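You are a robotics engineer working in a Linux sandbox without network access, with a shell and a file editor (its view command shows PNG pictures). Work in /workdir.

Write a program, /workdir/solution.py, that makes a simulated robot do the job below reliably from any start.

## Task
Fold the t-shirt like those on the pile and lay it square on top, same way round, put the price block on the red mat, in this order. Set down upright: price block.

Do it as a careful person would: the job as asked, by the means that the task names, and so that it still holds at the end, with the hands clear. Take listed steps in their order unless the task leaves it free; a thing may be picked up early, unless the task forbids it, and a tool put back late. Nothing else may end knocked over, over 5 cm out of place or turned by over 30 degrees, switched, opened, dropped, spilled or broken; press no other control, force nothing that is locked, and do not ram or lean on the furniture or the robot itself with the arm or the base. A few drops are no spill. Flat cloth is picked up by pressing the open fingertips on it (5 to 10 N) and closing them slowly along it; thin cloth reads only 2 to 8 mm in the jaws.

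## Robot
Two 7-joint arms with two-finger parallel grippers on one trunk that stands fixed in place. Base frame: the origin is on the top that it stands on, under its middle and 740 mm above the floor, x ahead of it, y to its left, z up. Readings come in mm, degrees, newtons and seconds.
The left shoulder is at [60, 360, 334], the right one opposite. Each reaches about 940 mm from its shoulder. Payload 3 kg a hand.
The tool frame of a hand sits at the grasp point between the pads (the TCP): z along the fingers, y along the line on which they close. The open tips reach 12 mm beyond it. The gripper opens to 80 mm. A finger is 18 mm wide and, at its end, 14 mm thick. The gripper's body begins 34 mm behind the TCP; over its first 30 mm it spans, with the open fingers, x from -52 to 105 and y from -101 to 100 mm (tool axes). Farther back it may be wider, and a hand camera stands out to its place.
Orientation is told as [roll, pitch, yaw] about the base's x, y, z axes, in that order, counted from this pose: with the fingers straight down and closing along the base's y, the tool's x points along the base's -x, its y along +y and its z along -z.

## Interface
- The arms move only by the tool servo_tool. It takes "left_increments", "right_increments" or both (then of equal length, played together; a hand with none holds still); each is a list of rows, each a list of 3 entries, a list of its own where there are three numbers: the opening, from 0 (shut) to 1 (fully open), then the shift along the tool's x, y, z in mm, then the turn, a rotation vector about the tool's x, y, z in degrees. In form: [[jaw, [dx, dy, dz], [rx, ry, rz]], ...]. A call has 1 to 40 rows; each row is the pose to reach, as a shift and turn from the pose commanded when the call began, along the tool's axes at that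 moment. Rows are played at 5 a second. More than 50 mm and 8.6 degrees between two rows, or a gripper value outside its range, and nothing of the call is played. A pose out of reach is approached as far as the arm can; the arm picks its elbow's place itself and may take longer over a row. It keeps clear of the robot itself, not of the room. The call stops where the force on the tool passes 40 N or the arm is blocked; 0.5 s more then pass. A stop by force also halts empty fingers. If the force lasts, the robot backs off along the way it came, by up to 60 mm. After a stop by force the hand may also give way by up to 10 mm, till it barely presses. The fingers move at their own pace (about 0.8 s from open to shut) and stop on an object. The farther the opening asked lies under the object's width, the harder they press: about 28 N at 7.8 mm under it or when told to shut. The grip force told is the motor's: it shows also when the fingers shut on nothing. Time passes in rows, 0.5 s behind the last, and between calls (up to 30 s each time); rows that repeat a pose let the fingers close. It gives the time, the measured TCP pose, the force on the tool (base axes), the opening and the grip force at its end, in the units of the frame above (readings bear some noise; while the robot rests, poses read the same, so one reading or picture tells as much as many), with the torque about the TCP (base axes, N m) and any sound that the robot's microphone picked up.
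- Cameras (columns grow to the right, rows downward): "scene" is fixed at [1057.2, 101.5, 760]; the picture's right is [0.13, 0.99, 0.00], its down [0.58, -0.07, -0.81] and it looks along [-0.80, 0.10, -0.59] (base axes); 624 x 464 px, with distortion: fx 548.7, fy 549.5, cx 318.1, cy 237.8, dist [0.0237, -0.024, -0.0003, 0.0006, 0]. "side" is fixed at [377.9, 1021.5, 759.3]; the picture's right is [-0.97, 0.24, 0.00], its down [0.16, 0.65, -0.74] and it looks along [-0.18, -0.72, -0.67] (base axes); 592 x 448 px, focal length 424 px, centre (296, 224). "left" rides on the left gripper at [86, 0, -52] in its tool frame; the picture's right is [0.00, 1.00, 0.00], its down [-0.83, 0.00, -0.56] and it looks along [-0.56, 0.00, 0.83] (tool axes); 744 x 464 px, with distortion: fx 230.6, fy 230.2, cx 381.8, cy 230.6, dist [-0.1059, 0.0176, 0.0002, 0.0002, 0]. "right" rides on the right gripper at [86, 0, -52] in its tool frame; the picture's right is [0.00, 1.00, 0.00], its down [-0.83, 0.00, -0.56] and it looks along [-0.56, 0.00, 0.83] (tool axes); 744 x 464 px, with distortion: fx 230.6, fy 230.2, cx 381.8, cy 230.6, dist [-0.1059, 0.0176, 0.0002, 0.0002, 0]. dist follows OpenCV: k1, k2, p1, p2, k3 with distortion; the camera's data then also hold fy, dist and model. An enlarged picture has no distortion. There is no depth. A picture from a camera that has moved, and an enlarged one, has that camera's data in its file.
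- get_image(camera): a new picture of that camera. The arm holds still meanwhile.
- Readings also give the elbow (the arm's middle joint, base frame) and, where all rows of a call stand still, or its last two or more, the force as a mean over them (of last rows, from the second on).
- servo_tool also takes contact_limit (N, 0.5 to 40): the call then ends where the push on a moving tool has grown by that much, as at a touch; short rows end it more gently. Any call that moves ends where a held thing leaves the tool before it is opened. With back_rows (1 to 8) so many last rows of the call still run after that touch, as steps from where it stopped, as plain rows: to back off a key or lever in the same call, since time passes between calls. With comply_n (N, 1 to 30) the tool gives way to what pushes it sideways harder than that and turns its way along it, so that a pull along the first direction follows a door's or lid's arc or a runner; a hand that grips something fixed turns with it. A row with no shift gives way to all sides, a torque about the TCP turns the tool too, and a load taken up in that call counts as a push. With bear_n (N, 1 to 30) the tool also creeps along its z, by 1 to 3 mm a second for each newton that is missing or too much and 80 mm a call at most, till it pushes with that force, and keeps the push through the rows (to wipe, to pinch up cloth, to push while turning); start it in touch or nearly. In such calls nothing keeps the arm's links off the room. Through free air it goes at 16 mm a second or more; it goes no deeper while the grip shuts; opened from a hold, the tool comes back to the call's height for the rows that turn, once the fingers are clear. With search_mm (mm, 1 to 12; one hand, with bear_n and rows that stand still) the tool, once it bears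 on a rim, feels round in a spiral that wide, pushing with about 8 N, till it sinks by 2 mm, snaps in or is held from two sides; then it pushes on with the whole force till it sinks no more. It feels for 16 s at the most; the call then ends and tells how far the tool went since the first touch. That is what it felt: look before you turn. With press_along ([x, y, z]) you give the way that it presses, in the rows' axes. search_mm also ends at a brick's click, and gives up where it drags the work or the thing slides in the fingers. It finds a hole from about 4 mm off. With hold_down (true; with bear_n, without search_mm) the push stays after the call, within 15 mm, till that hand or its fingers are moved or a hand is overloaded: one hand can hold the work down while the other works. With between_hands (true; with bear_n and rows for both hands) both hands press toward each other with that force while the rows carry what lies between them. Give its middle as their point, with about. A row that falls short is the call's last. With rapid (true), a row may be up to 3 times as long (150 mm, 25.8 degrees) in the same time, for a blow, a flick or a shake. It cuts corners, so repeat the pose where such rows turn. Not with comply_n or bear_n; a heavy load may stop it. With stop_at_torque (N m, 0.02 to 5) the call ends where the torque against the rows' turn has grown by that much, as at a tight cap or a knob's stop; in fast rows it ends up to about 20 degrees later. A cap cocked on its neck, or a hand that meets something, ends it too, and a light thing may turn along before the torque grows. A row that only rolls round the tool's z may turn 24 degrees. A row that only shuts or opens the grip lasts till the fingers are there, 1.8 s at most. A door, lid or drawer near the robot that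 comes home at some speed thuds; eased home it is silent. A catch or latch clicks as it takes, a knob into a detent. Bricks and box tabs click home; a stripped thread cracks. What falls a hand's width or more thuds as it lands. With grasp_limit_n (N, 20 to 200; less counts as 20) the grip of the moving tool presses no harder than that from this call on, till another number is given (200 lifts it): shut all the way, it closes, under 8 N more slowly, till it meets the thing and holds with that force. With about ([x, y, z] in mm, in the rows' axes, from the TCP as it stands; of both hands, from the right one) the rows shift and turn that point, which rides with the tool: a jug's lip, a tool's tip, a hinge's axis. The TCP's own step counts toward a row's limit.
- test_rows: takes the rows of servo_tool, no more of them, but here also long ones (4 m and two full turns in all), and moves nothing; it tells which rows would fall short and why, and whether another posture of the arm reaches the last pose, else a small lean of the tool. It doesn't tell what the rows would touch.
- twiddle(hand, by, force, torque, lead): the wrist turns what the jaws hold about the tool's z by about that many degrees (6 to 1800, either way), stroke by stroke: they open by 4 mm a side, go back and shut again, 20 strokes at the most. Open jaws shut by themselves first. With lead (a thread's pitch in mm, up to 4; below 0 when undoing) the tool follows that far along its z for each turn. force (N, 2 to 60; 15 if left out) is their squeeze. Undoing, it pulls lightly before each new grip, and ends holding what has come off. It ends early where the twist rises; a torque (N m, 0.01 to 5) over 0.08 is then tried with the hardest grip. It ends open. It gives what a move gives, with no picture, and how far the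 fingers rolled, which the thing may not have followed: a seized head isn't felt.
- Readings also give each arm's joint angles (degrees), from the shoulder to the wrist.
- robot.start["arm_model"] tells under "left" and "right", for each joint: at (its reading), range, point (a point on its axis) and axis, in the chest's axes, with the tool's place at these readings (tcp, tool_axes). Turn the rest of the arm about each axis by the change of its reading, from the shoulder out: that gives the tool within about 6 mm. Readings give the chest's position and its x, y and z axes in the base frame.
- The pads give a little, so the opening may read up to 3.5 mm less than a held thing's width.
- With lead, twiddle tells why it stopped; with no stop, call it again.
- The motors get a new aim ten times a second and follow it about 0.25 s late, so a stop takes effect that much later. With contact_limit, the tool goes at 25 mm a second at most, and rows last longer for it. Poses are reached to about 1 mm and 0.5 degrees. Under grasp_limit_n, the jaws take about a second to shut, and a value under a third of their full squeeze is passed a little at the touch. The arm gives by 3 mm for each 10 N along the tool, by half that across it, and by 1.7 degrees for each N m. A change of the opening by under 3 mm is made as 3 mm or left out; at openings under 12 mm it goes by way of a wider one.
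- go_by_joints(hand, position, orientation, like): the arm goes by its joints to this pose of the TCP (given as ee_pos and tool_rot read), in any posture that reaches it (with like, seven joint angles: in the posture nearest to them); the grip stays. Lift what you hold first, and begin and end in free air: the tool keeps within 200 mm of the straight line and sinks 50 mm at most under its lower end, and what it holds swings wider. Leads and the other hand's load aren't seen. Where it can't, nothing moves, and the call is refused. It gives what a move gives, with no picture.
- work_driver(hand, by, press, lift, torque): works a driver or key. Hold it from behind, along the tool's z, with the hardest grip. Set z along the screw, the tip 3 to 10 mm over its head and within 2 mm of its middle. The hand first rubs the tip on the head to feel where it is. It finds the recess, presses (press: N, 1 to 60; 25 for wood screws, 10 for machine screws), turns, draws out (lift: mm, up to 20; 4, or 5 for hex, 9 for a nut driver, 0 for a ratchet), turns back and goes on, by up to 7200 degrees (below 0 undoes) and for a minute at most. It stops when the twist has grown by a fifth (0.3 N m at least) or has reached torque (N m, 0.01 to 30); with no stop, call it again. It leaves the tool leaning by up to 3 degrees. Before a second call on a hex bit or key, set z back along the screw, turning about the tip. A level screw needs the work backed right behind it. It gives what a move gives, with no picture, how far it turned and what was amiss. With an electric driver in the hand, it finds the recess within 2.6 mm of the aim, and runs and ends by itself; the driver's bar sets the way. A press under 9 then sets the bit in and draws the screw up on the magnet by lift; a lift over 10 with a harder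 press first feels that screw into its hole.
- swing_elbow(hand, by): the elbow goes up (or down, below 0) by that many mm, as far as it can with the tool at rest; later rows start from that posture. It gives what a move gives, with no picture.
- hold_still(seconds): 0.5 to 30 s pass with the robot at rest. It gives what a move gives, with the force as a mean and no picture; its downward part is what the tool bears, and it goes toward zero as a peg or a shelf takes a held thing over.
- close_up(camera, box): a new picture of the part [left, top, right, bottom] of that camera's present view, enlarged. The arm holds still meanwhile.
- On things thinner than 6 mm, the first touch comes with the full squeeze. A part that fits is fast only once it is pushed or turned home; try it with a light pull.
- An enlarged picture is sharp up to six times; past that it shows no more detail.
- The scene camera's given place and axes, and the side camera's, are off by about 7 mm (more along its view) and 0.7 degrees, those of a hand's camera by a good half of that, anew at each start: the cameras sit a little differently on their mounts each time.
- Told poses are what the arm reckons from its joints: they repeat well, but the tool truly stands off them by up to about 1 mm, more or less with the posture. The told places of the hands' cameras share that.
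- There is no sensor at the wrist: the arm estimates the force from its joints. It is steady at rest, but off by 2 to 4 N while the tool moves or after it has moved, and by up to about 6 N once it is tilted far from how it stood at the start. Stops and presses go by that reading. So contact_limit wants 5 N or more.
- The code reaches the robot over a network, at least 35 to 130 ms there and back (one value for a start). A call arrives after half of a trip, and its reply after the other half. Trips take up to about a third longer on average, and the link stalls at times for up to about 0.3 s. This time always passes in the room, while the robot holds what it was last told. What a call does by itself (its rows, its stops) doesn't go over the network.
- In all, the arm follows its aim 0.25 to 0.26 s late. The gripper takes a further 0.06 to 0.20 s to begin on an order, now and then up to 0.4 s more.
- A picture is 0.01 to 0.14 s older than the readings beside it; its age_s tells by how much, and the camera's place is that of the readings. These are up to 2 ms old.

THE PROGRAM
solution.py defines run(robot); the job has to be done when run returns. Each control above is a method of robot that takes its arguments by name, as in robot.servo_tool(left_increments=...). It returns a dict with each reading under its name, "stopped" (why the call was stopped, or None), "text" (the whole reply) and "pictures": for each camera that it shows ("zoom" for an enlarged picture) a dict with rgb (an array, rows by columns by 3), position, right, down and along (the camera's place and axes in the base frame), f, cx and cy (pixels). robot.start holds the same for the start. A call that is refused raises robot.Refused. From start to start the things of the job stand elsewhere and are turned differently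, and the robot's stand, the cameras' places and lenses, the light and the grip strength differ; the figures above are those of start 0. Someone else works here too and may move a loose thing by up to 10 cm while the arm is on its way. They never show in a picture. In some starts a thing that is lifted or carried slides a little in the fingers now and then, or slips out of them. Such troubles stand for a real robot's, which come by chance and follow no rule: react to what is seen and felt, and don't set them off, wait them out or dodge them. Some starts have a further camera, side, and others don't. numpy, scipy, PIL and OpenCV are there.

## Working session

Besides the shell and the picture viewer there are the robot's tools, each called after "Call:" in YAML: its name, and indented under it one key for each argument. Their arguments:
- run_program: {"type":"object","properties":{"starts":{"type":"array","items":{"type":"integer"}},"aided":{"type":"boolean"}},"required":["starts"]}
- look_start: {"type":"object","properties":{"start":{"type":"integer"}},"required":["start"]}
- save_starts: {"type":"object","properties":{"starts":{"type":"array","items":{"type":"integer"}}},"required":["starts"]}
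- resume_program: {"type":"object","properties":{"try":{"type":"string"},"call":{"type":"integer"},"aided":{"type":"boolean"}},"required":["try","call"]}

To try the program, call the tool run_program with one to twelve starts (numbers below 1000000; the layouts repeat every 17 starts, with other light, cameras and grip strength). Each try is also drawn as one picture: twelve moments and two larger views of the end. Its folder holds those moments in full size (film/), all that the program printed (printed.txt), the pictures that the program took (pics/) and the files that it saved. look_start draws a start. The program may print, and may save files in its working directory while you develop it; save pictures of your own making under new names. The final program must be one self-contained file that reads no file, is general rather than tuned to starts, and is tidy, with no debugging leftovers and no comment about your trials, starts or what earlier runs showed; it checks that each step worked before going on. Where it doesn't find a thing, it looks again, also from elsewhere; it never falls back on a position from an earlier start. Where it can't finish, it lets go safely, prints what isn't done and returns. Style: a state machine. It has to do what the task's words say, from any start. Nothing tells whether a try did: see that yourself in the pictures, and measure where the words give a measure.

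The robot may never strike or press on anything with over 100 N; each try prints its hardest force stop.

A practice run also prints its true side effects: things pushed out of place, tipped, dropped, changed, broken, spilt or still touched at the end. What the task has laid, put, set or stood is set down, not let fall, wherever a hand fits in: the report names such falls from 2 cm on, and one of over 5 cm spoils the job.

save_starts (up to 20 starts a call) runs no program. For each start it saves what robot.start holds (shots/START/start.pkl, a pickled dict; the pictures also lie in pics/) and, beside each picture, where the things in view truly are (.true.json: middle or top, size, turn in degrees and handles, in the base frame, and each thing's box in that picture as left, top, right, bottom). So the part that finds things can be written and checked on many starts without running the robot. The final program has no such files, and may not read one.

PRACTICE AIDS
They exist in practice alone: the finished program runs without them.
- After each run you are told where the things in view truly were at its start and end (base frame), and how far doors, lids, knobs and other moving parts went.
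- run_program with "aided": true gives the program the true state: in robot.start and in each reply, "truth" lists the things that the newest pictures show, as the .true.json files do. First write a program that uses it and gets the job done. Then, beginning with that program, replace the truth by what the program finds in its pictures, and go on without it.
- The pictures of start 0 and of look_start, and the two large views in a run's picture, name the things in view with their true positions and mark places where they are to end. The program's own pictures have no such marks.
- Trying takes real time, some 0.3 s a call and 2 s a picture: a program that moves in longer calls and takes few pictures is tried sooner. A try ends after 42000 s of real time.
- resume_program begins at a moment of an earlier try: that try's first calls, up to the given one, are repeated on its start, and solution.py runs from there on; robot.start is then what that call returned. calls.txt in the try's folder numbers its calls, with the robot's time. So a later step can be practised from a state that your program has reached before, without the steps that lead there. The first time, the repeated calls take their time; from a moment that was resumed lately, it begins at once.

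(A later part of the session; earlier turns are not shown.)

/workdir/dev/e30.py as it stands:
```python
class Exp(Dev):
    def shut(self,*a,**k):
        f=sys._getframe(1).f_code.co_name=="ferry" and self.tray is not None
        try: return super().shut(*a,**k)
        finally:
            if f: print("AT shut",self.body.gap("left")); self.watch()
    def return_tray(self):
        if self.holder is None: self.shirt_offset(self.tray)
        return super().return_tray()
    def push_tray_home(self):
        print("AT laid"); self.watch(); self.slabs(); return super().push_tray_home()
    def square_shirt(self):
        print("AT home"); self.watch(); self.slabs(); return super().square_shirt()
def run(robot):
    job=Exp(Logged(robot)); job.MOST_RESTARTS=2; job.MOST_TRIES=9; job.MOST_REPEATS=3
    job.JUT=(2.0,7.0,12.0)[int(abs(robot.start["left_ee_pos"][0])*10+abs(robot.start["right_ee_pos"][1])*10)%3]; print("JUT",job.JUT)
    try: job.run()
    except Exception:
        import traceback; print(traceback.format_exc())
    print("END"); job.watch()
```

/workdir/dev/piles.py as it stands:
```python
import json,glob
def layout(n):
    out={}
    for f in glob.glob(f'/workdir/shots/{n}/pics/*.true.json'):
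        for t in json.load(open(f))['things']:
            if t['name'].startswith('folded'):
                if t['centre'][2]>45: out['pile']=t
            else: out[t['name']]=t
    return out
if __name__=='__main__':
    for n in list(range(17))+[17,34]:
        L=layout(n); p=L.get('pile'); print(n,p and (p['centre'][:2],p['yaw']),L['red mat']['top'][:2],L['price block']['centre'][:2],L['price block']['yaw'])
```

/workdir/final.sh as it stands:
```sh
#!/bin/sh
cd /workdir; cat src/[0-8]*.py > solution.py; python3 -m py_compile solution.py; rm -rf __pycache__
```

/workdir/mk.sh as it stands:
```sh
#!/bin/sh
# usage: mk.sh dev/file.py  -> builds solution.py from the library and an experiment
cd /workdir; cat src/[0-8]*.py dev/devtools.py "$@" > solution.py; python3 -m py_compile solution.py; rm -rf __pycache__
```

```bash
cd /workdir; cat src/50_job.py
```

```text
# ---------------------------------------------------------------------------- the job

class Job:
    """The state machine. Each state is a method that does one step, checks it and names the next state."""

    PINCH_FORCE = 7.0
    CREASE = {"left": 96.0, "right": 86.0}  # from the shirt's middle line to where each side is turned over
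    SLID_OUT = 42.0  # how far the tray stands out from the pile when it is taken
    OVERHANG = 48.0  # how far it stands out over the table's front edge
    NUDGE = 8.0  # how far it is pushed back from there before it is gripped
    JUT = 4.0  # how far the folded shirt is laid out over its fold, so that a finger can lift it
    MOST_REPEATS, MOST_RESTARTS, MOST_TRIES = 5, 6, 30

    def __init__(self, robot):
        self.body = Body(robot)
        self.grey, self.misalignment = {}, {}  # of each camera
        self.edge = None  # x of the table's front edge
        self.pile = self.home = None  # the pile's top shirt as it lies on the pile, and as it lay at first
        self.tray = self.aside = None  # that shirt while it is borrowed, and the y at which it may wait
        self.mat = self.block_place = None
        self.shirt_place = np.array([280.0, 0.0])  # where to look first
        self.layout = self.packet = None  # the t-shirt lying flat, and folded
        self.holder = self.dropped = None  # the hand that it hangs from, and where that hand let go
        self.span = 0.0  # between the hands that hold it out
        self.swaps = 0  # changes of hand that are due before it is spread
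        self.regrips = self.layings = 0
        self.tries, self.repeats = collections.Counter(), 0  # of each state, and of this one in a row
        self.undone = [FOLD, STACK, PLACE]

    # ------------------------------------------------------------------------ looking

    def picture(self, camera):
        """A new picture, with what is known of the camera's colour cast and its seat on the mount."""
        picture = Picture(self.body.call("get_image", camera=camera)["pictures"][camera], self.grey.get(camera))
        picture.position -= self.misalignment.get(camera, np.zeros(2)) @ picture.frame[:2]
        self.grey[camera] = picture.grey
        return picture

    def look_down(self, xy, height=490.0, yaws=(0, 45, -45, 90, -90)):
        """A picture from a hand's camera that looks straight down on a place."""
        hand = OTHER[self.holder] if self.holder else "left" if xy[1] > -230 else "right"
        xy = np.array([xy[0], SIDE[hand] * max(SIDE[hand] * xy[1], -230)])
        options = [[Way(at(xy + 42 * direction(yaw), height - 91), tool(yaw, 34))] for yaw in yaws]
        self.body.begin(self.body.plan({hand: options}, {hand: [0.4 * abs(yaw) for yaw in yaws]}))
        if self.body.jaw[hand] < 1:
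            self.body.move({hand: [Way(jaw=1.0, rows=2)]})
        return self.picture(hand)

    def search(self, name, finder, near=None, height=490.0):
        """Looks for a thing where it was last seen, then all along the table."""
        places = [np.array([300.0, y]) for y in (620, 0, -400, 330)]
        for place in ([] if near is None else [near]) + places:
            found = finder(self.look_down(place, height if place is near else 490.0))
            if found is not None and np.linalg.norm(self.within_view(found.centre) - place) > 0.3 * height:
                found = finder(self.look_down(self.within_view(found.centre), height))
            if found is not None:
                return found
        raise Setback("the %s was not found" % name)

    @staticmethod
    def within_view(xy):
        """The nearest place that a hand's camera can get above."""
        return np.array([max(xy[0], 170.0), xy[1]])

    def find_shirt(self, picture, z):
        return find_shirt(picture, self.edge, [slab for slab in (self.pile, self.tray) if slab], z)

    def see_shirt(self, z=4.0):
        shirt = self.search("shirt", lambda picture: self.find_shirt(picture, z), self.shirt_place)
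        self.shirt_place = np.array([np.clip(shirt.centre[0], 260, 400), shirt.centre[1]])
        return shirt

    def see_slab(self, near, base):
        return self.search("pile's top shirt", lambda picture: find_slab(picture, self.edge, base, near),
                           self.within_view(near + [50, 0]))

    def see_sun(self, near, z):
        return self.search("shirt's print", lambda picture: find_sun(picture, self.edge, z, near),
                           self.within_view(near))

    def see_mat(self, near=None):
        return self.search("red mat", lambda picture: find_mat(picture, self.edge), near)

    def see_block(self):
        """Finds the price block from high up, then measures it from close by."""
        def finder(picture):
            return find_block(picture, self.edge)

        near = np.array([self.edge - 110, self.pile.centre[1] + 80]) if self.block_place is None else self.block_place
        block = self.search("price block", finder, self.search("price block", finder, near).centre, 290.0)
        self.block_place = block.centre
        return block

    # ------------------------------------------------------------------------ gripping

    def shut(self, hands, slowly=False, **options):
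        """Shuts the grippers and checks that each has something in it."""
        body = self.body
        for _ in range(4):
            ways = {hand: [Way(jaw=body.jaw[hand] / 2), Way(jaw=0)] if slowly else [Way(jaw=0, rows=3)]
                    for hand in hands}
            if body.move(ways, may_stop=True, **options) and min(map(body.grip, hands)) > 2.5:
                break
        if not all(map(body.holds, hands)):
            raise Missed("the fingers shut on nothing")

    def pinch(self, plan, opening=0.4, lift=14):
        """Begins a plan whose second waypoint lies just above flat cloth, and pinches the cloth up there."""
        body, above = self.body, {hand: ways[1].position for hand, ways in plan.ways.items()}
        body.begin(plan)
        body.move({hand: [Way(p + 20 * UP, jaw=opening), Way(p, step=20)] for hand, p in above.items()})
        body.move({hand: [Way(p + 7.5 * body.axes(hand)[:, 2], step=1.5)] for hand, p in above.items()},
                  may_stop=True, contact_limit=10)
        body.move({hand: [Way(rows=5)] for hand in above}, may_stop=True, bear_n=self.PINCH_FORCE)
        self.shut(list(above), slowly=True, bear_n=self.PINCH_FORCE)
        self.carry({hand: [Way(body.position(hand) + lift * UP, step=14)] for hand in above}, Missed, may_stop=True)

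    def carry(self, ways, failure=Setback, **options):
        """Moves hands that hold something, and checks that those that stay shut still hold it."""
        self.body.move(ways, **options)
        if any(self.body.jaw[hand] == 0 and not self.body.holds(hand) for hand in ways):
            raise failure("it slipped out of the fingers")

    def let_go(self):
        """Lowers what the hands hold to the table, opens them and draws them back."""
        body = self.body

        def move(ways, **options):
            if ways:
                body.move(ways, may_stop=True, **options)

        def places(hands):
            return [(hand, body.position(hand)) for hand in hands]

        holding = [hand for hand in HANDS if body.holds(hand)]
        move({hand: [Way([np.clip(p[0], 290, self.edge - 70), p[1], 170], step=30)]
              for hand, p in places(holding) if p[2] > 190})
        move({hand: [Way(at(p, min(p[2], 18 if body.gap(hand) > 20 else 45)))] for hand, p in places(holding)},
             contact_limit=9)
        busy = [hand for hand, p in places(HANDS) if body.jaw[hand] == 0 or p[2] < 130]
        move({hand: [Way(jaw=min(max(body.jaw[hand], body.gap(hand) / 80 + 0.3), 1.0), rows=3)] for hand in busy})
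        back = {hand: p - 50 * body.axes(hand)[:, 2] for hand, p in places(busy)}
        move({hand: [Way(p, step=20), Way(at(p, max(p[2], 150)))] for hand, p in back.items()})
        self.holder = None

    # ------------------------------------------------------------------------ states: getting to know the table

    def survey(self):
        """Lets each hand's camera see the table's colour, then finds the front edge, the mat and the pile."""
        self.look_down(np.array([300.0, -400.0]))
        self.look_down(np.array([300.0, 330.0]))
        self.edge = self.body.room.front_edge = self.measure_front_edge()
        self.align_camera()
        self.pile = self.search("pile", lambda picture: find_slab(picture, self.edge, 2 * Slab.THICKNESS))
        self.home = self.pile
        return self.clear_front if self.home.is_in_the_middle() else self.lift_heap

    def measure_front_edge(self):
        for y in (0.0, 300.0, -200.0):
            picture = self.look_down(np.array([610.0, y]), 260)
            seen = find_rim(picture, Grid((300, 700), (y - 200, y + 200), 1.0), 0)
            felt = seen and self.feel_front_edge(seen, 250.0)
            if felt:
                return felt
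        raise Setback("the table's front edge was not found")

    def feel_front_edge(self, seen, y):
        """Touches the table's rim with the side of the shut fingers."""
        start = np.array([seen + 9 + 18, y, FINGERTIP - 14])
        self.body.room.front_edge = seen
        self.body.begin(self.body.plan({"left": [[Way(start + [10, 0, 90], tool(0))]]}))
        self.body.move({"left": [Way(jaw=0), Way(start, step=25), Way(rows=2)]})
        touched = not self.body.move({"left": [Way(start - [45, 0, 0], step=1.6)]}, may_stop=True, contact_limit=7)
        felt = self.body.position("left")[0] - 9
        self.body.move({"left": [Way(start), Way(start + [0, 0, 90], jaw=1.0)]})
        return felt if touched and felt < seen + 12 else None

    def table_reach(self, y):
        """How far toward `y` the table reaches on the left."""
        picture = self.look_down(np.array([self.edge - 70, y + 130]), 230)
        rim = find_rim(picture, Grid((self.edge - 130, self.edge - 10), (y - 200, y + 130), 1.0), 1)
        return y if rim is None else min(y, rim - 5)

    def align_camera(self):
        """Finds the mat, and from two views of it half a turn apart, how the left camera sits on its mount."""
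        self.mat = self.see_mat()
        pictures = [self.look_down(self.mat.centre, yaws=[yaw]) for yaw in (90, -90)]
        first, second = (find_mat(picture, self.edge) for picture in pictures)
        if first and second:
            turned = pictures[0].frame[:2, :2] - pictures[1].frame[:2, :2]
            error = np.linalg.solve(turned.T, first.centre - second.centre)
            self.misalignment["left"] = self.misalignment.get("left", 0) + error
            self.mat.centre = (first.centre + second.centre) / 2

    # ------------------------------------------------------------------------ states: from the heap to a flat shirt

    @staticmethod
    def hanging_place(hand):
        return np.array([350.0, 140.0 * SIDE[hand], 690.0])

    @staticmethod
    def pinches(shirt, tip):
        """The ways to pinch the shirt just inside a point of its outline, as (waypoints, yaw, cost)."""
        inward = inward_from(shirt, tip)
        for twist, pitch in itertools.product(range(-180, 180, 30), (0, 15, -15, 28, -28)):
            axes = tool(heading(inward) + twist, pitch)
            hover = at(tip + 25 * inward, 2) - (FINGERTIP + 9 + 0.2 * abs(pitch)) * axes[:, 2]
            yield ([Way(hover + 60 * UP, axes), Way(hover)], heading(inward) + twist,
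                   0.35 * abs(wrap(twist, 180)) + 0.5 * abs(pitch))

    def on_table(self, shirt):
        """The part of the shirt's outline that has the table under it."""
        return shirt.outline[shirt.outline[:, 0] < self.edge - 12]

    def far_corner(self, shirt, bearing):
        return max(self.on_table(shirt), key=lambda point: point @ direction(bearing))

    def lift(self, hand, shirt, tip, swaps):
        """Takes the shirt by one point and lets it hang from there."""
        goal, options, costs = self.hanging_place(hand), [], []
        for ways, yaw, cost in self.pinches(shirt, tip):
            options.append(ways + [Way(at(tip + 0.3 * (goal[:2] - tip), 200)), Way(goal, tool(yaw))])
            costs.append(cost)
        plan = self.body.plan({hand: options}, {hand: costs})
        self.pinch(plan, 0.5)
        self.holder, self.swaps, self.regrips = hand, swaps, 0
        self.layout = self.packet = None
        self.undone = [FOLD, STACK, PLACE]
        self.carry(plan.part(2))
        return self.make_room() or self.take_tip

    def make_room(self):
        """The state that clears the middle of the table, if anything lies there."""
        if self.tray is not None and self.tray.is_in_the_middle():
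            return self.fetch_tray if self.home.is_in_the_middle() else self.return_tray
        return self.shove_pile_aside if self.pile.is_in_the_middle() else None

    def lift_heap(self):
        """Takes up the crumpled shirt by the end that is likeliest a sleeve."""
        heap = self.see_shirt(10.0)
        return self.lift("right", heap, find_lobe(heap), 0)

    def start_over(self):
        """Takes up a shirt that lies wrong: by its better sleeve if it lies open, else by either corner in turn."""
        shirt = self.see_shirt(8.0)
        folded, printed, count = self.layout is not None, shirt.sun is not None, self.tries[self.start_over]
        hand = "right" if self.make_room() else HANDS[count % 2]
        if folded or shirt.area < 0.75 * SHIRT_WIDTH * SHIRT_LENGTH:
            corner = self.far_corner(shirt, SIDE[hand] * (145 if folded and printed else 65))
            return self.lift(hand, shirt, corner, 1 + folded)
        sleeves = {hand: self.far_corner(shirt, side * (-65 if printed else 65)) for hand, side in SIDE.items()}
        if count < 3 and not self.make_room():
            hand = max(HANDS, key=lambda hand: abs(sleeves[hand][1] - shirt.centre[1]))
        return self.lift(hand, shirt, sleeves[hand], 0)

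    def lay_out(self):
        """Drags the hanging shirt out along the table and lets it go, so that its lowest end lies free."""
        side = SIDE[self.holder]
        self.look_down(np.array([300.0, -540.0 * side]))
        self.hang_at([270, -240 * side, 590], [270, -240 * side, 500], [385, 310 * side, 75], lean=35)
        self.dropped, self.shirt_place = self.body.position(self.holder)[:2], np.array([310.0, 0.0])
        self.let_go()
        return self.lift_far_end

    def lift_far_end(self):
        """Takes the dragged-out shirt by the end that hung lowest."""
        shirt = self.see_shirt(8.0)
        tip = max(self.on_table(shirt), key=lambda point: np.linalg.norm(point - self.dropped))
        return self.lift("left" if self.dropped[1] < 0 else "right", shirt, tip, max(self.swaps - 1, 0))

    def take_sleeves(self, shirt, corners):
        """Takes a shirt that lies on its diagonal by the free sleeve and by the far corner across from it."""
        free = HANDS[np.argmin([corner[0] for corner in corners])]
< truncated lines 274-291 >
...rom three places at height `level` with the free hand's camera."""
        side, holder = SIDE[hand], self.body.position(self.holder)
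        ways = [Way(at(holder[:2] + [x, side * y], level), tool(-side * (90 + a), -75), 1.0)
                for x, y, a in ((215, 140, 35), (120, 215, 18), (0, 240, 0))]
        if again and self.body.position(hand)[0] < ways[1].position[0]:
            ways.reverse()
        plan = self.body.plan({hand: [ways]}, placed=[hand] if again else [])
        if not again:
            self.body.begin(plan)
        pictures = []
        for way in ways:
            if np.linalg.norm(way.position - self.body.position(hand)) > 10 or self.body.jaw[hand] < 1:
                self.body.move({hand: [way]})
            pictures.append(self.picture(hand))
        tips = find_hanging_tips(pictures, holder)
        if not tips:
            raise Setback("the hanging shirt was not seen")
        return tips

    def spin(self, hand, angle):
        """Turns a hanging shirt about the vertical, whichever way round the wrist allows."""
        axes, angles = self.body.here(hand).axes, (angle, angle - 360 * np.sign(angle))
        options = [[Way(axes=turn(UP, a * k / 8) @ axes) for k in range(1, 9)] for a in angles]
        plan = self.body.plan({hand: options}, {hand: [0.05 * abs(a) for a in angles]}, placed=[hand])
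        steps = int(abs(angles[plan.option[hand]]) / 20) + 1
        self.body.spin_by(hand, angles[plan.option[hand]], steps)

    def choose_tip(self, tips, axis):
        """Of the lowest tips, the sleeve: it hangs nearer the middle than the hem's corner, which curls round it."""
        low = tips[:1] if self.swaps or self.repeats else [tip for tip in tips if tip[2] < tips[0][2] + 30]
        outward = unit(np.mean(low, 0)[:2] - axis)
        return min(low, key=lambda tip: (tip[:2] - axis) @ (outward - SIDE[self.holder] * leftward(outward)))

    @staticmethod
    def free_side(tip, tips, axis):
        """The heading from which a tip can be reached past the others."""
        away = sum((unit((tip - other)[:2]) for other in tips if other is not tip), np.zeros(2))
        return heading(unit(away) + unit(tip[:2] - axis))

    def take_tip(self):
        """The free hand takes one of the hanging shirt's low tips; after a miss, from below and by more cloth."""
        hand, holder = OTHER[self.holder], self.body.position(self.holder)
        side, axis, level = SIDE[hand], holder[:2], holder[2] - 420
        tips = self.see_tips(hand, level)
        if tips[0][2] < level - 10:
            level = max(tips[0][2] - 50, 160.0)
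            tips = self.see_tips(hand, level, again=True)
        tip = self.choose_tip(tips, axis)
        free_side = self.free_side(tip, tips, axis)
        if abs(wrap(free_side - 75 * side)) > 30 and np.linalg.norm(tip[:2] - axis) + 40 * len(tips) > 80:
            self.spin(self.holder, wrap(75 * side - free_side))
            tips = self.see_tips(hand, level, again=True)
            tip = self.choose_tip(tips, axis)
            free_side = self.free_side(tip, tips, axis)
        self.span = min(holder[2] - tip[2] - 60, 430.0)
        bearings, options = side * np.array([45, 60, 75, 90, 105]), []
        for bearing in bearings:
            axes = tool(bearing + 180, -80)
            goal = tip + 14 * UP + self.repeats * (7 * UP + 7 * axes[:, 2])
            below = goal - 45 * self.repeats * UP
            ready = Way(below - 110 * axes[:, 2], axes, 1.0 if self.repeats else 0.8)
            options.append([ready, Way(below, step=25), Way(goal, step=20)])
        plan = self.body.plan({hand: options}, {hand: 0.4 * np.abs(wrap(bearings - free_side))}, placed=[hand])
        self.body.move(plan.ways)
        try:
            self.shut([hand])
        except Missed:
            self.body.move({hand: [Way(jaw=0.8, rows=2), plan.ways[hand][0]]})
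            return self.lay_out if self.repeats else self.take_tip
        return self.spread_hem

    def hang_at(self, *places, lean=0.0):
        """Carries the hanging shirt through the places, with the fingers down or leaning toward the other arm."""
        hand, twists = self.holder, (0, 40, -40, 80, -80)
        yaw, leaning = heading(self.body.here(hand).axes[:, 1]) - 90, turn([-SIDE[hand], 0, 0], lean)
        options = [[Way(place, leaning @ tool(yaw + twist), step=40) for place in places] for twist in twists]
        self.carry(self.body.plan({hand: options}, {hand: 0.1 * np.abs(twists)}, placed=[hand]).ways)

    def hang_from(self, hand):
        """The other hand lets go, and this one lifts the shirt to where it hangs free."""
        free, self.holder = OTHER[hand], hand
        self.body.move({free: [Way(jaw=1.0, rows=3), Way(self.body.position(free) + [0, 70 * SIDE[free], 40])]})
        self.hang_at(self.hanging_place(hand))
        return self.take_tip

    def spread_hem(self):
        """Holds the shirt out between the hands and drags it down so that its lower edge lies free."""
        near, far = 195.0, self.edge - 55
        shift, options, costs = 20 * SIDE[OTHER[self.holder]], {}, {}
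        for hand, side in SIDE.items():
            upright = tool(heading(self.body.here(hand).axes[:, 1]) - 90)
            options[hand], costs[hand] = [], []
            for twist, tilt in itertools.product((0, -40, 40, -80, 80), (30, 45, 60)):
                def axes(share):
                    return turn([0, 1, 0], share * tilt) @ turn(UP, twist) @ upright
                y, lift = side * self.span / 2 + shift, 0 if hand == self.holder else 24
                options[hand].append([
                    Way([340, y, 440 + lift], axes(0.4)), Way([near, y, 385 + lift], axes(1), step=35),
                    Way([near, y, 330 + lift], step=25), Way([near + 85, y, 250 + lift], step=25),
                    Way([near + 170, y, 168 + lift], axes(0.5), step=25), Way([far, y, 115], axes(0.3), step=25),
                    Way([far - 8, 0.92 * y, 55], axes(0.2), step=25), Way(jaw=0.6, rows=2),
                    Way([far + 12, 0.92 * y, 170])])
                costs[hand].append(0.15 * abs(twist) + 0.1 * tilt)
        plan = self.body.plan(options, costs, placed=HANDS)
        self.body.move(plan.part(0, 1))
        holding = [hand for hand in HANDS if self.body.holds(hand)]
        if not holding:
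            raise Setback("the shirt slipped out of the fingers")
        if len(holding) == 1:
            return self.hang_from(holding[0])
        if self.swaps:
            self.swaps -= 1
            return self.hang_from(OTHER[self.holder])
        self.carry(plan.part(1))
        self.holder, self.shirt_place, self.layings = None, np.array([300.0, 0.0]), 0
        return self.lay_flat

    def lay_flat(self):
        """Lifts the shirt by its hem corners and draws it over the front edge, toward the robot."""
        shirt = self.see_shirt()
        near = NearEdge(shirt)
        corners = near.corners
        if near.is_shoulder and self.regrips < 2 and not self.layings:
            return self.take_sleeves(shirt, corners)
        if not near.is_hem:
            raise Setback("the hem does not lie free")
        across = unit(corners[0] - corners[1])
        inward, yaw = -leftward(across), heading(across) - 90
        slants = (0, 0), (0, 12), (20, 15), (35, 22), (35, 30)
        edge, options, costs = self.edge, {}, {}
        for (hand, side), corner in zip(SIDE.items(), corners):
            spot, y, end = corner - 22 * side * across + 22 * inward, 134 * side, edge - 338
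            options[hand], costs[hand] = [], []
            for (twist, swing), last in itertools.product(slants, (15, 25, 35)):
                axes = jaws_along_x(side, 0, side * swing, yaw + side * twist)
                hover = at(spot, 2) - (FINGERTIP + 8 + 0.2 * swing) * axes[:, 2]
                options[hand].append([
                    Way(hover + 43 * UP, axes), Way(hover),
                    Way([max(spot[0] + 60, edge - 140), (y + spot[1]) / 2, 170]),
                    Way([edge - 80, y, 330], jaws_along_x(side)), Way([edge - 30, y, 470]), Way([edge + 60, y, 450]),
                    Way([edge + 60, y, 250]), Way([edge + 10, y, 80]),
                    Way([edge - 100, y, 45], jaws_along_x(side, last), step=35),
                    Way([end, y, 22 + 0.4 * last], step=30), Way(jaw=0.4, rows=3),
                    Way([end + 10, y, 62], jaws_along_x(side, 40)), Way([end + 140, y, 130])])
                costs[hand].append(0.7 * swing + 0.1 * twist + 0.2 * last)
        plan = self.body.plan(options, costs)
        self.pinch(plan)
        self.carry(plan.part(2, 6))
        self.carry(plan.part(6))
        self.shirt_place, self.layings = np.array([edge - 130, 0.0]), self.layings + 1
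        return self.measure_shirt

    # ------------------------------------------------------------------------ states: folding

    def measure_shirt(self):
        """Checks that the shirt lies flat, print down, sleeves out, and with its shoulders over the front edge."""
        shirt = self.see_shirt()
        layout = Layout(shirt)
        if shirt.sun is not None:
            raise Setback("the shirt lies with its print up")
        sleeves = [max(layout.reach(side, along) for along in range(270, 380, 10)) for side in (1, -1)]
        if min(sleeves) < 176:
            raise Setback("a sleeve is turned in")
        if layout.widths.min() < SHIRT_WIDTH - 40 or not 330 < self.edge - layout.hem[0] < layout.length - 8:
            if self.layings > 1:
                raise Setback("the shirt does not lie flat")
            return self.lay_flat
        self.layout = layout
        return self.fold_left_side

    def fold_left_side(self):
        self.fold_side("left")
        return self.fold_right_side

    def fold_right_side(self):
        self.fold_side("right")
        return self.fold_in_half

    def sleeve_spot(self, side):
        """Where to pinch a sleeve: how far from the hem, and how far from the middle line."""
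        layout = self.layout
        stations = np.arange(280.0, min(335.0, self.edge - 40 - layout.hem[0]), 4.0)
        reach = ndimage.minimum_filter1d([layout.reach(side, along) for along in stations], 5)
        best = np.argmax(reach - 0.15 * np.abs(stations - 315))
        return stations[best], reach[best] - 16 - 5 * self.repeats

    def fold_side(self, own):
        """Two hands, one at the hem and one at the sleeve, turn a side over toward the middle."""
        layout, side, crease = self.layout, SIDE[own], self.CREASE[own]
        retry = self.repeats % 3
        near = max(22.0, 105 - layout.hem[0]) + 10 * retry
        spots = {OTHER[own]: (near, layout.reach(side, near) - 14 - 3 * retry), own: self.sleeve_spot(side)}
        options, costs = {}, {}
        for hand, (along, out) in spots.items():
            radius, options[hand], costs[hand] = out - crease, [], []
            for yaw, pitch, lean in itertools.product((0, 180), (0, -12, 12, -22, 22), (20, 0)):
                axes, spot = tool(heading(layout.along) + yaw, pitch), layout.point(along, side * out)
                ways = [Way(at(spot, 70), axes), Way(at(spot, 22))]
                for angle in range(30, 181, 30):
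                    x, z = direction(angle)
                    leaning = turn(at(layout.along, 0), side * lean * max(-x, 0)) @ axes
                    height = 6 + 0.85 * radius * z + (8 + lean / 3) * (angle > 140)
                    ways.append(tip_at(at(layout.point(along, side * (crease + radius * x)), height), leaning, step=20))
                end = ways[-1].position - at(15 * side * layout.across, 0)
                ways += [Way(jaw=0.4, rows=3), Way(end + 10 * UP, step=12), Way(end + at(10 * layout.along, 50), axes),
                         Way(end + at(90 * layout.along, 90))]
                options[hand].append(ways)
                costs[hand].append(0.3 * abs(pitch) - 0.5 * lean)
        plan = self.body.plan(options, costs)
        self.pinch(plan)
        self.carry(plan.part(2))

    def fold_in_half(self):
        """Takes the shoulders where they overhang the front edge and folds them back onto the hem."""
        strip = Layout(self.see_shirt(8.0))
        if max(strip.reach(side, along) for side in (1, -1) for along in range(0, 400, 10)) > FOLDED_WIDTH / 2 + 16:
            raise Setback("a side of the shirt is not turned in")
        edge, yaw = self.edge, heading(strip.along)
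        crease, options, costs = edge + 12, {}, {}
        for hand, side in SIDE.items():
            out = side * np.clip(strip.reach(side, edge - 5 - strip.hem[0]) - 7 - 8 * self.repeats, 48, 68)
            gripped = (edge - strip.point(0, out)[0]) / strip.along[0]
            radius = np.clip(gripped - 200, 185, 198)
            start = strip.point(gripped, out)
            shift = out * strip.across[0]
            options[hand], costs[hand] = [], []
            for last, swing in itertools.product((-25, -12, 0, 12), (0, 8, 16)):
                def way(x, z, tilt, **more):
                    axes = jaws_along_x(side, tilt, -side * swing, yaw)
                    return tip_at(at(start + (x - edge) * strip.along, z), axes, **more)
                ways = [way(edge + 45, 30, 62), way(edge + 2, 4, 62, step=15), way(edge + 40, 32, 50, step=20)]
                ways.insert(0, Way(ways[0].position + [10, 50 * side, 60], ways[0].axes, 1.0))
                arc = ((28, 35, 1.0), (55, 30, 0.96), (80, 25, 0.92),
                       (105, min(15, last + 25), 0.88), (130, min(10, last + 25), 0.86))
                for angle, tilt, share in arc:
                    x, z = share * radius * direction(angle)
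                    ways.append(way(crease + shift + x, 10 + z, tilt, step=30))
                end_x = crease + shift - (radius - 32)
                ways += [way(end_x + 18, 75, last, step=25), way(end_x, 32, last, step=15), Way(jaw=0.5, rows=3),
                         way(end_x - 22, 42, last, step=10), way(end_x - 22, 100, last), way(end_x + 50, 160, last)]
                options[hand].append(ways)
                costs[hand].append(0.3 * (last + 25) + 0.6 * swing)
        plan = self.body.plan(options, costs)
        self.body.begin(plan)
        self.body.move(plan.part(0, 3))
        self.shut(HANDS)
        self.carry(plan.part(3, 7))
        self.carry(plan.part(7, 11))
        self.carry(plan.part(11))
        self.shirt_place = np.array([edge - 80, strip.point(400)[1]])
        return self.check_packet

    def check_packet(self):
        """Measures the folded shirt; one that is not neat is opened and folded anew."""
        packet = self.packet = Packet(self.see_shirt(12.0))
        if not packet.is_neat(2 * self.tries[self.start_over] + 6 * (self.tray is not None)):
            raise Setback("the shirt is not folded neatly")
        self.undone = [STACK, PLACE]
        if self.tray is None:
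            return self.clear_front
        return self.load_tray if self.tray.is_in_the_middle() else self.fetch_tray
```

```bash
cd /workdir; ./mk.sh dev/e30.py; cd dev; (timeout 500 python3 fakeD.py 1 3 2>&1 | tail -25 | cut -c1-150) & for n in 0 3 8 12 14; do (timeout 500 python3 fakeB.py $n > /tmp/fb$n.txt 2>&1 &) ; done; wait; sleep 60; for n in 0 3 8 12 14; do echo == $n; grep -E "ferry|push_tray|SETBACK|Error" /tmp/fb$n.txt | cut -c1-140; done
```

```text
check_packet 0.0s
    PLAN ferry 35 {'l': 1}
fetch_tray 0.5s
check_packet 0.0s
    PLAN load_tray 35 {'l': 25, 'r': 23}
load_tray 11.2s
      pile [ 383. -431.] 12
    PLAN shove 34 {'r': 0}
shove_pile_home 1.0s
      pile [214.  32.] -6
shove_pile_home 0.1s
    PLAN ferry 20 {'l': 1}
return_tray 0.3s
    PLAN push_tray_home 35 {'l': 0}
push_tray_home 0.2s
    PLAN square_shirt 35 {'l': 0}
square_shirt 0.3s
    PLAN square_shirt 35 {'l': 0}
square_shirt 0.3s
square_shirt 0.1s
    block -> [397. 115.]
    PLAN move_block 23 {'l': 220}
put_block 3.3s
put_block 0.1s
['fold the t-shirt']
== 0
== 3
== 8
== 12
== 14
```

```bash
cd /workdir; for n in 0 3; do echo == $n; tail -12 /tmp/fb$n.txt | cut -c1-140; done; pgrep -fa fakeB; cat dev/fakeB.py | head -30
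```

```text
== 0
LAYOUT 0
    block -> [382. 743.]
    PLAN square_shirt 29 {'l': 22}
    PLAN square_shirt 30 {'l': 22}
    block -> [347. 515.]
== 3
LAYOUT 3
    block -> [382. 835.]
    PLAN square_shirt 28 {'l': 12}
    PLAN square_shirt 28 {'l': 12}
    block -> [347. 565.]
"""fakeB.py N: the pile states with made-up sightings, to check the kinematics"""
from fake import *
from piles import layout
G={}; exec(open('/workdir/solution.py').read(),G); G['print']=lambda *a:print('   ',*[x for x in a if isinstance(x,(str,int,dict))]) if a[0]=='PLAN' and (a[2]<18 or a[1]=='square_shirt') else 0; g=type('g',(),G)
n=int(sys.argv[1]); L=layout(n or 17); os.chdir('/tmp'); edge=L['red mat']['top'][0]+85
f=Fake(G,n); f.room.front_edge=edge; job=g.Job(f); job.edge=job.body.room.front_edge=edge
def rect(c,a,l,w):
    v=g.direction(a); u=g.leftward(v); return g.Box(np.array([np.array(c)+i*l/2*v+j*w/2*u for i,j in ((1,1),(1,-1),(-1,-1),(-1,1))]),a)
job.pile=job.home=pile=g.Slab(L['pile']['centre'][:2],L['pile']['yaw']-90,42); W=dict(slab=pile,block=rect(L['price block']['centre'][:2],L['price block']['yaw'],56,28))
py=float(sys.argv[2]) if len(sys.argv)>2 else 10
G['find_slab']=lambda p,e,base,near=None: W['slab'] if base else g.Slab(near-[3,0],0,0)
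G['find_sun']=lambda p,e,z,near:rect(near,0,5,5); G['find_shirt']=lambda *a:None
G['find_block']=lambda *a:W['block']; G['find_mat']=lambda *a:rect(L['red mat']['top'][:2],90,100,70)
pk=rect((edge+27-109,py),4,218,172); pk.sun=np.array([10,2]); pk.sun_to_fold=99; pk.sides=np.array([-80,80]); job.packet=pk; job.mat=G['find_mat']()
def check_packet(): return job.load_tray
job.check_packet=check_packet
offs=iter([[-42,0],[-44,3],[8,0]]); job.shirt_offset=lambda s:np.array(next(offs))
gap=job.body.gap
mv=job.body.move
def move(w,may_stop=False,**o):
    r=mv(w,may_stop,**o); return False if o.get('contact_limit')==7 else r
job.body.move=move
def fakegap(h):
    fr=sys._getframe(1)
    return 13 if fr.f_code.co_name=='ferry' else fr.f_locals['width'] if fr.f_code.co_name=='move_block' else gap(h)
job.body.gap=fakegap
mb=job.move_block
def move_block(b,goal,l): print('    block ->',goal.round()); mb(b,goal,l); W['block']=rect(goal,90,56,28)
job.move_block=move_block
state=job.clear_front; k=0
```

```bash
cd /workdir; ./final.sh; cp solution.py dev/final_v3.py; awk 'length>120{print FILENAME": "FNR}' solution.py; wc -l solution.py; grep -n "dev\|truth\|open(" solution.py | head
```

```text
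1902 solution.py
```

Call:
run_program:
  starts: [163,164,165,166,167,168,169,170,171,172,173,174]

```text
start 163: the program ran to its end; ended at 431 s after 185 calls; force stops 0; side effects: none; picture: runs/050_start163/film.png
truly, at the start (base frame, mm): yellow t-shirt middle [217.0, -90.0, 26.0], its own corners (two of the hem, then the upper outer ends) [[201.0, -82.0, 1.0], [228.0, -143.0, 1.0], [247.0, -181.0, 5.0], [159.0, -10.0, 1.0]], the middle of its top edge [206.0, -205.0, 1.0], 24% lying open; price block middle [381.0, 722.0, 18.0], turned 26.0 degrees; red mat top [397.0, 565.0, 3.0], turned 90.0 degrees
truly, at the end (base frame, mm): yellow t-shirt middle [113.0, 608.0, 78.0], its own corners (two of the hem, then the upper outer ends) [[60.0, 578.0, 69.0], [34.0, 642.0, 77.0], [45.0, 603.0, 75.0], [60.0, 577.0, 73.0]], the middle of its top edge [16.0, 572.0, 64.0], 27% lying open; price block middle [398.0, 565.0, 21.0], turned -2.0 degrees; red mat top [397.0, 565.0, 3.0], turned 90.0 degrees; folded yellow t-shirt middle [105.0, 609.0, 52.0], turned 103.0 degrees; folded yellow t-shirt middle [90.0, 610.0, 31.0], turned 105.0 degrees; folded yellow t-shirt middle [86.0, 601.0, 10.0], turned 102.0 degrees
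The job is done.

start 164: the program ran to its end; ended at 413 s after 169 calls; force stops 0; side effects: none; picture: runs/050_start164/film.png
truly, at the start (base frame, mm): yellow t-shirt middle [184.0, -61.0, 26.0], its own corners (two of the hem, then the upper outer ends) [[165.0, -59.0, 1.0], [212.0, -107.0, 1.0], [242.0, -136.0, 5.0], [102.0, -6.0, 1.0]], the middle of its top edge [213.0, -173.0, 1.0], 24% lying open; price block middle [329.0, 719.0, 18.0], turned -167.0 degrees; red mat top [347.0, 565.0, 3.0], turned 90.0 degrees; folded yellow t-shirt middle [168.0, 563.0, 52.0], turned 90.0 degrees; folded yellow t-shirt middle [162.0, 569.0, 31.0], turned 92.0 degrees; folded yellow t-shirt middle [159.0, 564.0, 10.0], turned 89.0 degrees
truly, at the end (base frame, mm): yellow t-shirt middle [170.0, 565.0, 78.0], its own corners (two of the hem, then the upper outer ends) [[112.0, 546.0, 84.0], [99.0, 608.0, 75.0], [110.0, 596.0, 72.0], [123.0, 521.0, 75.0]], the middle of its top edge [63.0, 558.0, 64.0], 25% lying open; price block middle [346.0, 565.0, 21.0], turned 103.0 degrees; red mat top [347.0, 565.0, 3.0], turned 90.0 degrees; folded yellow t-shirt middle [166.0, 565.0, 52.0], turned 90.0 degrees; folded yellow t-shirt middle [159.0, 568.0, 31.0], turned 92.0 degrees; folded yellow t-shirt middle [158.0, 564.0, 10.0], turned 89.0 degrees
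The job is done.

start 165: the program ran to its end; ended at 766 s after 331 calls; force stops 0; side effects: none; picture: runs/050_start165/film.png
truly, at the start (base frame, mm): yellow t-shirt middle [241.0, -1.0, 26.0], its own corners (two of the hem, then the upper outer ends) [[222.0, 0.0, 1.0], [272.0, -45.0, 1.0], [303.0, -73.0, 5.0], [157.0, 50.0, 1.0]], the middle of its top edge [276.0, -111.0, 1.0], 24% lying open; price block middle [372.0, 766.0, 18.0], turned -173.0 degrees; red mat top [397.0, 515.0, 3.0], turned 90.0 degrees; folded yellow t-shirt middle [145.0, 580.0, 52.0], turned 69.0 degrees; folded yellow t-shirt middle [146.0, 587.0, 31.0], turned 70.0 degrees; folded yellow t-shirt middle [139.0, 582.0, 10.0], turned 67.0 degrees
truly, at the end (base frame, mm): yellow t-shirt middle [156.0, 577.0, 78.0], its own corners (two of the hem, then the upper outer ends) [[88.0, 566.0, 70.0], [107.0, 665.0, 76.0], [102.0, 589.0, 93.0], [114.0, 584.0, 72.0]], the middle of its top edge [52.0, 612.0, 64.0], 27% lying open; price block middle [395.0, 515.0, 21.0], turned -174.0 degrees; red mat top [397.0, 515.0, 3.0], turned 90.0 degrees; folded yellow t-shirt middle [149.0, 581.0, 52.0], turned 71.0 degrees; folded yellow t-shirt middle [145.0, 587.0, 31.0], turned 70.0 degrees; folded yellow t-shirt middle [138.0, 582.0, 10.0], turned 67.0 degrees
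Setback in check_packet: the shirt is not folded neatly
The job is done.

start 166: the program ran to its end; ended at 410 s after 185 calls; force stops 1, the hardest at 52 N; side effects: none; picture: runs/050_start166/film.png
truly, at the start (base frame, mm): yellow t-shirt middle [184.0, -95.0, 26.0], its own corners (two of the hem, then the upper outer ends) [[168.0, -86.0, 1.0], [192.0, -148.0, 1.0], [208.0, -187.0, 5.0], [131.0, -12.0, 1.0]], the middle of its top edge [167.0, -209.0, 1.0], 24% lying open; price block middle [425.0, 641.0, 18.0], turned 118.0 degrees; red mat top [397.0, 515.0, 3.0], turned 90.0 degrees; folded yellow t-shirt middle [214.0, 557.0, 52.0], turned 62.0 degrees; folded yellow t-shirt middle [216.0, 560.0, 31.0], turned 63.0 degrees; folded yellow t-shirt middle [208.0, 558.0, 10.0], turned 61.0 degrees
truly, at the end (base frame, mm): yellow t-shirt middle [219.0, 554.0, 79.0], its own corners (two of the hem, then the upper outer ends) [[149.0, 564.0, 72.0], [177.0, 633.0, 71.0], [165.0, 578.0, 65.0], [179.0, 521.0, 80.0]], the middle of its top edge [120.0, 597.0, 64.0], 26% lying open; price block middle [393.0, 515.0, 21.0], turned 105.0 degrees; red mat top [397.0, 515.0, 3.0], turned 90.0 degrees; folded yellow t-shirt middle [211.0, 558.0, 52.0], turned 62.0 degrees; folded yellow t-shirt middle [215.0, 560.0, 31.0], turned 63.0 degrees; folded yellow t-shirt middle [208.0, 558.0, 10.0], turned 61.0 degrees
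Setback in put_block: stopped in row 5 (left hand): the force on the tool changed by as much as was asked; the commanded pose now lies on the row's line, as far along as the tool got
The job is done.

start 167: the program ran to its end; ended at 390 s after 169 calls; force stops 0; side effects: none; picture: runs/050_start167/film.png
truly, at the start (base frame, mm): yellow t-shirt middle [238.0, -13.0, 26.0], its own corners (two of the hem, then the upper outer ends) [[220.0, -6.0, 1.0], [254.0, -64.0, 1.0], [275.0, -100.0, 5.0], [172.0, 61.0, 1.0]], the middle of its top edge [238.0, -128.0, 1.0], 24% lying open; price block middle [355.0, 674.0, 18.0], turned -122.0 degrees; red mat top [347.0, 565.0, 3.0], turned 90.0 degrees; folded yellow t-shirt middle [149.0, 591.0, 52.0], turned 75.0 degrees; folded yellow t-shirt middle [148.0, 603.0, 31.0], turned 76.0 degrees
truly, at the end (base frame, mm): yellow t-shirt middle [167.0, 587.0, 78.0], its own corners (two of the hem, then the upper outer ends) [[141.0, 543.0, 83.0], [110.0, 678.0, 74.0], [96.0, 600.0, 67.0], [127.0, 537.0, 77.0]], the middle of its top edge [69.0, 605.0, 70.0], 25% lying open; price block middle [345.0, 566.0, 21.0], turned 178.0 degrees; red mat top [347.0, 565.0, 3.0], turned 90.0 degrees; folded yellow t-shirt middle [150.0, 591.0, 52.0], turned 76.0 degrees; folded yellow t-shirt middle [148.0, 603.0, 31.0], turned 76.0 degrees; folded yellow t-shirt middle [141.0, 597.0, 10.0], turned 73.0 degrees
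The job is done.

start 168: the program ran to its end; ended at 448 s after 171 calls; force stops 0; side effects: shop tees was pushed out of place; picture: runs/050_start168/film.png
truly, at the start (base frame, mm): yellow t-shirt middle [237.0, -55.0, 26.0], its own corners (two of the hem, then the upper outer ends) [[223.0, -42.0, 1.0], [231.0, -108.0, 1.0], [237.0, -150.0, 5.0], [206.0, 38.0, 1.0]], the middle of its top edge [191.0, -161.0, 1.0], 24% lying open; price block middle [384.0, 644.0, 18.0], turned -89.0 degrees; red mat top [347.0, 565.0, 3.0], turned 90.0 degrees; folded yellow t-shirt middle [145.0, 572.0, 52.0], turned 61.0 degrees
truly, at the end (base frame, mm): yellow t-shirt middle [371.0, 241.0, 36.0], its own corners (two of the hem, then the upper outer ends) [[306.0, 214.0, 29.0], [311.0, 302.0, 46.0], [319.0, 310.0, 45.0], [342.0, 208.0, 34.0]], the middle of its top edge [263.0, 231.0, 22.0], 26% lying open; price block middle [384.0, 644.0, 18.0], turned -89.0 degrees; red mat top [347.0, 565.0, 3.0], turned 90.0 degrees; folded yellow t-shirt middle [361.0, 242.0, 10.0], turned 88.0 degrees
Setback in return_tray: the fingers do not hold the tray alone
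Setback in return_tray: the fingers do not hold the tray alone
Setback in return_tray: the fingers do not hold the tray alone
Setback in return_tray: the fingers do not hold the tray alone
Setback in return_tray: the fingers do not hold the tray alone
Setback in return_tray: the fingers do not hold the tray alone
Not done: lay it square on the pile; put the price block on the red mat; put the pile's top shirt back.

start 169: the program ran to its end; ended at 430 s after 185 calls; force stops 0; side effects: none; picture: runs/050_start169/film.png
truly, at the start (base frame, mm): yellow t-shirt middle [290.0, -196.0, 26.0], its own corners (two of the hem, then the upper outer ends) [[274.0, -185.0, 1.0], [293.0, -249.0, 1.0], [306.0, -289.0, 5.0], [244.0, -108.0, 1.0]], the middle of its top edge [262.0, -307.0, 1.0], 24% lying open; price block middle [334.0, 724.0, 18.0], turned 92.0 degrees; red mat top [397.0, 465.0, 3.0], turned 90.0 degrees; folded yellow t-shirt middle [178.0, 540.0, 52.0], turned 78.0 degrees; folded yellow t-shirt middle [177.0, 554.0, 31.0], turned 79.0 degrees; folded yellow t-shirt middle [170.0, 547.0, 10.0], turned 77.0 degrees
truly, at the end (base frame, mm): yellow t-shirt middle [193.0, 535.0, 78.0], its own corners (two of the hem, then the upper outer ends) [[142.0, 524.0, 71.0], [114.0, 587.0, 66.0], [144.0, 522.0, 77.0], [149.0, 496.0, 81.0]], the middle of its top edge [80.0, 546.0, 64.0], 26% lying open; price block middle [397.0, 463.0, 21.0], turned 5.0 degrees; red mat top [397.0, 465.0, 3.0], turned 90.0 degrees; folded yellow t-shirt middle [181.0, 542.0, 52.0], turned 80.0 degrees; folded yellow t-shirt middle [176.0, 554.0, 31.0], turned 80.0 degrees; folded yellow t-shirt middle [170.0, 547.0, 10.0], turned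 77.0 degrees
Setback in put_block: the fingers shut on nothing
The job is done.

start 170: the program ran to its end; ended at 458 s after 196 calls; force stops 0; side effects: shop tees was pushed out of place; picture: runs/050_start170/film.png
truly, at the start (base frame, mm): yellow t-shirt middle [233.0, -87.0, 26.0], its own corners (two of the hem, then the upper outer ends) [[215.0, -82.0, 1.0], [254.0, -136.0, 1.0], [279.0, -170.0, 5.0], [161.0, -20.0, 1.0]], the middle of its top edge [244.0, -201.0, 1.0], 24% lying open; price block middle [302.0, 683.0, 18.0], turned -17.0 degrees; red mat top [347.0, 515.0, 3.0], turned 90.0 degrees; folded yellow t-shirt middle [92.0, 570.0, 52.0], turned 102.0 degrees; folded yellow t-shirt middle [86.0, 571.0, 31.0], turned 104.0 degrees; folded yellow t-shirt middle [81.0, 563.0, 10.0], turned 101.0 degrees
truly, at the end (base frame, mm): yellow t-shirt middle [107.0, 572.0, 75.0], its own corners (two of the hem, then the upper outer ends) [[44.0, 539.0, 69.0], [40.0, 629.0, 79.0], [44.0, 542.0, 77.0], [61.0, 581.0, 67.0]], the middle of its top edge [-6.0, 562.0, 64.0], 28% lying open; price block middle [346.0, 514.0, 21.0], turned 10.0 degrees; red mat top [347.0, 515.0, 3.0], turned 90.0 degrees; folded yellow t-shirt middle [94.0, 567.0, 52.0], turned 104.0 degrees; folded yellow t-shirt middle [26.0, 559.0, 31.0], turned 103.0 degrees; folded yellow t-shirt middle [22.0, 551.0, 10.0], turned 101.0 degrees
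The job is done.

start 171: the program ran to its end; ended at 400 s after 169 calls; force stops 0; side effects: none; picture: runs/050_start171/film.png
truly, at the start (base frame, mm): yellow t-shirt middle [241.0, 34.0, 26.0], its own corners (two of the hem, then the upper outer ends) [[223.0, 40.0, 1.0], [257.0, -17.0, 1.0], [280.0, -53.0, 5.0], [174.0, 107.0, 1.0]], the middle of its top edge [242.0, -81.0, 1.0], 24% lying open; price block middle [311.0, 762.0, 18.0], turned -114.0 degrees; red mat top [347.0, 565.0, 3.0], turned 90.0 degrees; folded yellow t-shirt middle [192.0, 558.0, 52.0], turned 96.0 degrees; folded yellow t-shirt middle [185.0, 559.0, 31.0], turned 97.0 degrees; folded yellow t-shirt middle [180.0, 554.0, 10.0], turned 94.0 degrees
truly, at the end (base frame, mm): yellow t-shirt middle [203.0, 561.0, 79.0], its own corners (two of the hem, then the upper outer ends) [[149.0, 547.0, 81.0], [121.0, 601.0, 65.0], [135.0, 591.0, 71.0], [165.0, 526.0, 73.0]], the middle of its top edge [92.0, 542.0, 64.0], 25% lying open; price block middle [347.0, 564.0, 21.0], turned -173.0 degrees; red mat top [347.0, 565.0, 3.0], turned 90.0 degrees; folded yellow t-shirt middle [192.0, 562.0, 52.0], turned 94.0 degrees; folded yellow t-shirt middle [178.0, 558.0, 31.0], turned 97.0 degrees; folded yellow t-shirt middle [175.0, 553.0, 10.0], turned 95.0 degrees
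The job is done.

start 172: the program ran to its end; ended at 393 s after 169 calls; force stops 0; side effects: none; picture: runs/050_start172/film.png
truly, at the start (base frame, mm): yellow t-shirt middle [146.0, 8.0, 26.0], its own corners (two of the hem, then the upper outer ends) [[132.0, 21.0, 1.0], [140.0, -46.0, 1.0], [146.0, -87.0, 5.0], [115.0, 102.0, 1.0]], the middle of its top edge [100.0, -98.0, 1.0], 24% lying open; price block middle [277.0, 688.0, 18.0], turned -33.0 degrees; red mat top [347.0, 565.0, 3.0], turned 90.0 degrees
truly, at the end (base frame, mm): yellow t-shirt middle [71.0, 593.0, 77.0], its own corners (two of the hem, then the upper outer ends) [[6.0, 563.0, 73.0], [-5.0, 618.0, 68.0], [32.0, 626.0, 72.0], [34.0, 532.0, 72.0]], the middle of its top edge [-43.0, 600.0, 64.0], 27% lying open; price block middle [345.0, 565.0, 21.0], turned -5.0 degrees; red mat top [347.0, 565.0, 3.0], turned 90.0 degrees; folded yellow t-shirt middle [65.0, 596.0, 52.0], turned 92.0 degrees; folded yellow t-shirt middle [57.0, 603.0, 31.0], turned 92.0 degrees; folded yellow t-shirt middle [54.0, 599.0, 10.0], turned 89.0 degrees
The job is done.

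start 173: the program ran to its end; ended at 545 s after 224 calls; force stops 0; side effects: none; picture: runs/050_start173/film.png
truly, at the start (base frame, mm): yellow t-shirt middle [176.0, -32.0, 26.0], its own corners (two of the hem, then the upper outer ends) [[159.0, -24.0, 1.0], [189.0, -83.0, 1.0], [208.0, -121.0, 5.0], [114.0, 46.0, 1.0]], the middle of its top edge [169.0, -146.0, 1.0], 24% lying open; price block middle [372.0, 685.0, 18.0], turned 116.0 degrees; red mat top [347.0, 565.0, 3.0], turned 90.0 degrees; folded yellow t-shirt middle [167.0, 654.0, 52.0], turned 109.0 degrees; folded yellow t-shirt middle [161.0, 660.0, 31.0], turned 110.0 degrees; folded yellow t-shirt middle [158.0, 651.0, 10.0], turned 108.0 degrees
truly, at the end (base frame, mm): yellow t-shirt middle [174.0, 661.0, 77.0], its own corners (two of the hem, then the upper outer ends) [[149.0, 609.0, 74.0], [129.0, 693.0, 80.0], [87.0, 672.0, 68.0], [116.0, 651.0, 63.0]], the middle of its top edge [69.0, 603.0, 64.0], 31% lying open; price block middle [343.0, 565.0, 21.0], turned -162.0 degrees; red mat top [347.0, 565.0, 3.0], turned 90.0 degrees; folded yellow t-shirt middle [169.0, 654.0, 52.0], turned 111.0 degrees; folded yellow t-shirt middle [160.0, 660.0, 31.0], turned 110.0 degrees; folded yellow t-shirt middle [157.0, 651.0, 10.0], turned 108.0 degrees
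Setback in return_tray: the fingers do not hold the tray alone
Setback in return_tray: the fingers do not hold the tray alone
Setback in return_tray: the fingers do not hold the tray alone
Setback in return_tray: the fingers do not hold the tray alone
Setback in put_block: the fingers shut on nothing
The job is done.

start 174: the program ran to its end; ended at 459 s after 212 calls; force stops 0; side effects: none; picture: runs/050_start174/film.png
truly, at the start (base frame, mm): yellow t-shirt middle [179.0, -6.0, 26.0], its own corners (two of the hem, then the upper outer ends) [[160.0, -4.0, 1.0], [207.0, -52.0, 1.0], [237.0, -81.0, 5.0], [97.0, 49.0, 1.0]], the middle of its top edge [207.0, -118.0, 1.0], 24% lying open; price block middle [309.0, 718.0, 18.0], turned -155.0 degrees; red mat top [347.0, 515.0, 3.0], turned 90.0 degrees; folded yellow t-shirt middle [109.0, 561.0, 52.0], turned 71.0 degrees; folded yellow t-shirt middle [109.0, 570.0, 31.0], turned 72.0 degrees; folded yellow t-shirt middle [102.0, 565.0, 10.0], turned 70.0 degrees
truly, at the end (base frame, mm): yellow t-shirt middle [123.0, 558.0, 76.0], its own corners (two of the hem, then the upper outer ends) [[57.0, 548.0, 79.0], [63.0, 627.0, 68.0], [56.0, 580.0, 73.0], [68.0, 585.0, 75.0]], the middle of its top edge [23.0, 597.0, 64.0], 27% lying open; price block middle [345.0, 518.0, 21.0], turned -178.0 degrees; red mat top [347.0, 515.0, 3.0], turned 90.0 degrees; folded yellow t-shirt middle [111.0, 564.0, 52.0], turned 72.0 degrees; folded yellow t-shirt middle [109.0, 570.0, 31.0], turned 73.0 degrees; folded yellow t-shirt middle [102.0, 565.0, 10.0], turned 70.0 degrees
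Setback in put_block: stopped in row 10 (left hand): the force on the tool changed by as much as was asked; the commanded pose now lies on the row's line, as far along as the tool got
The job is done.
```

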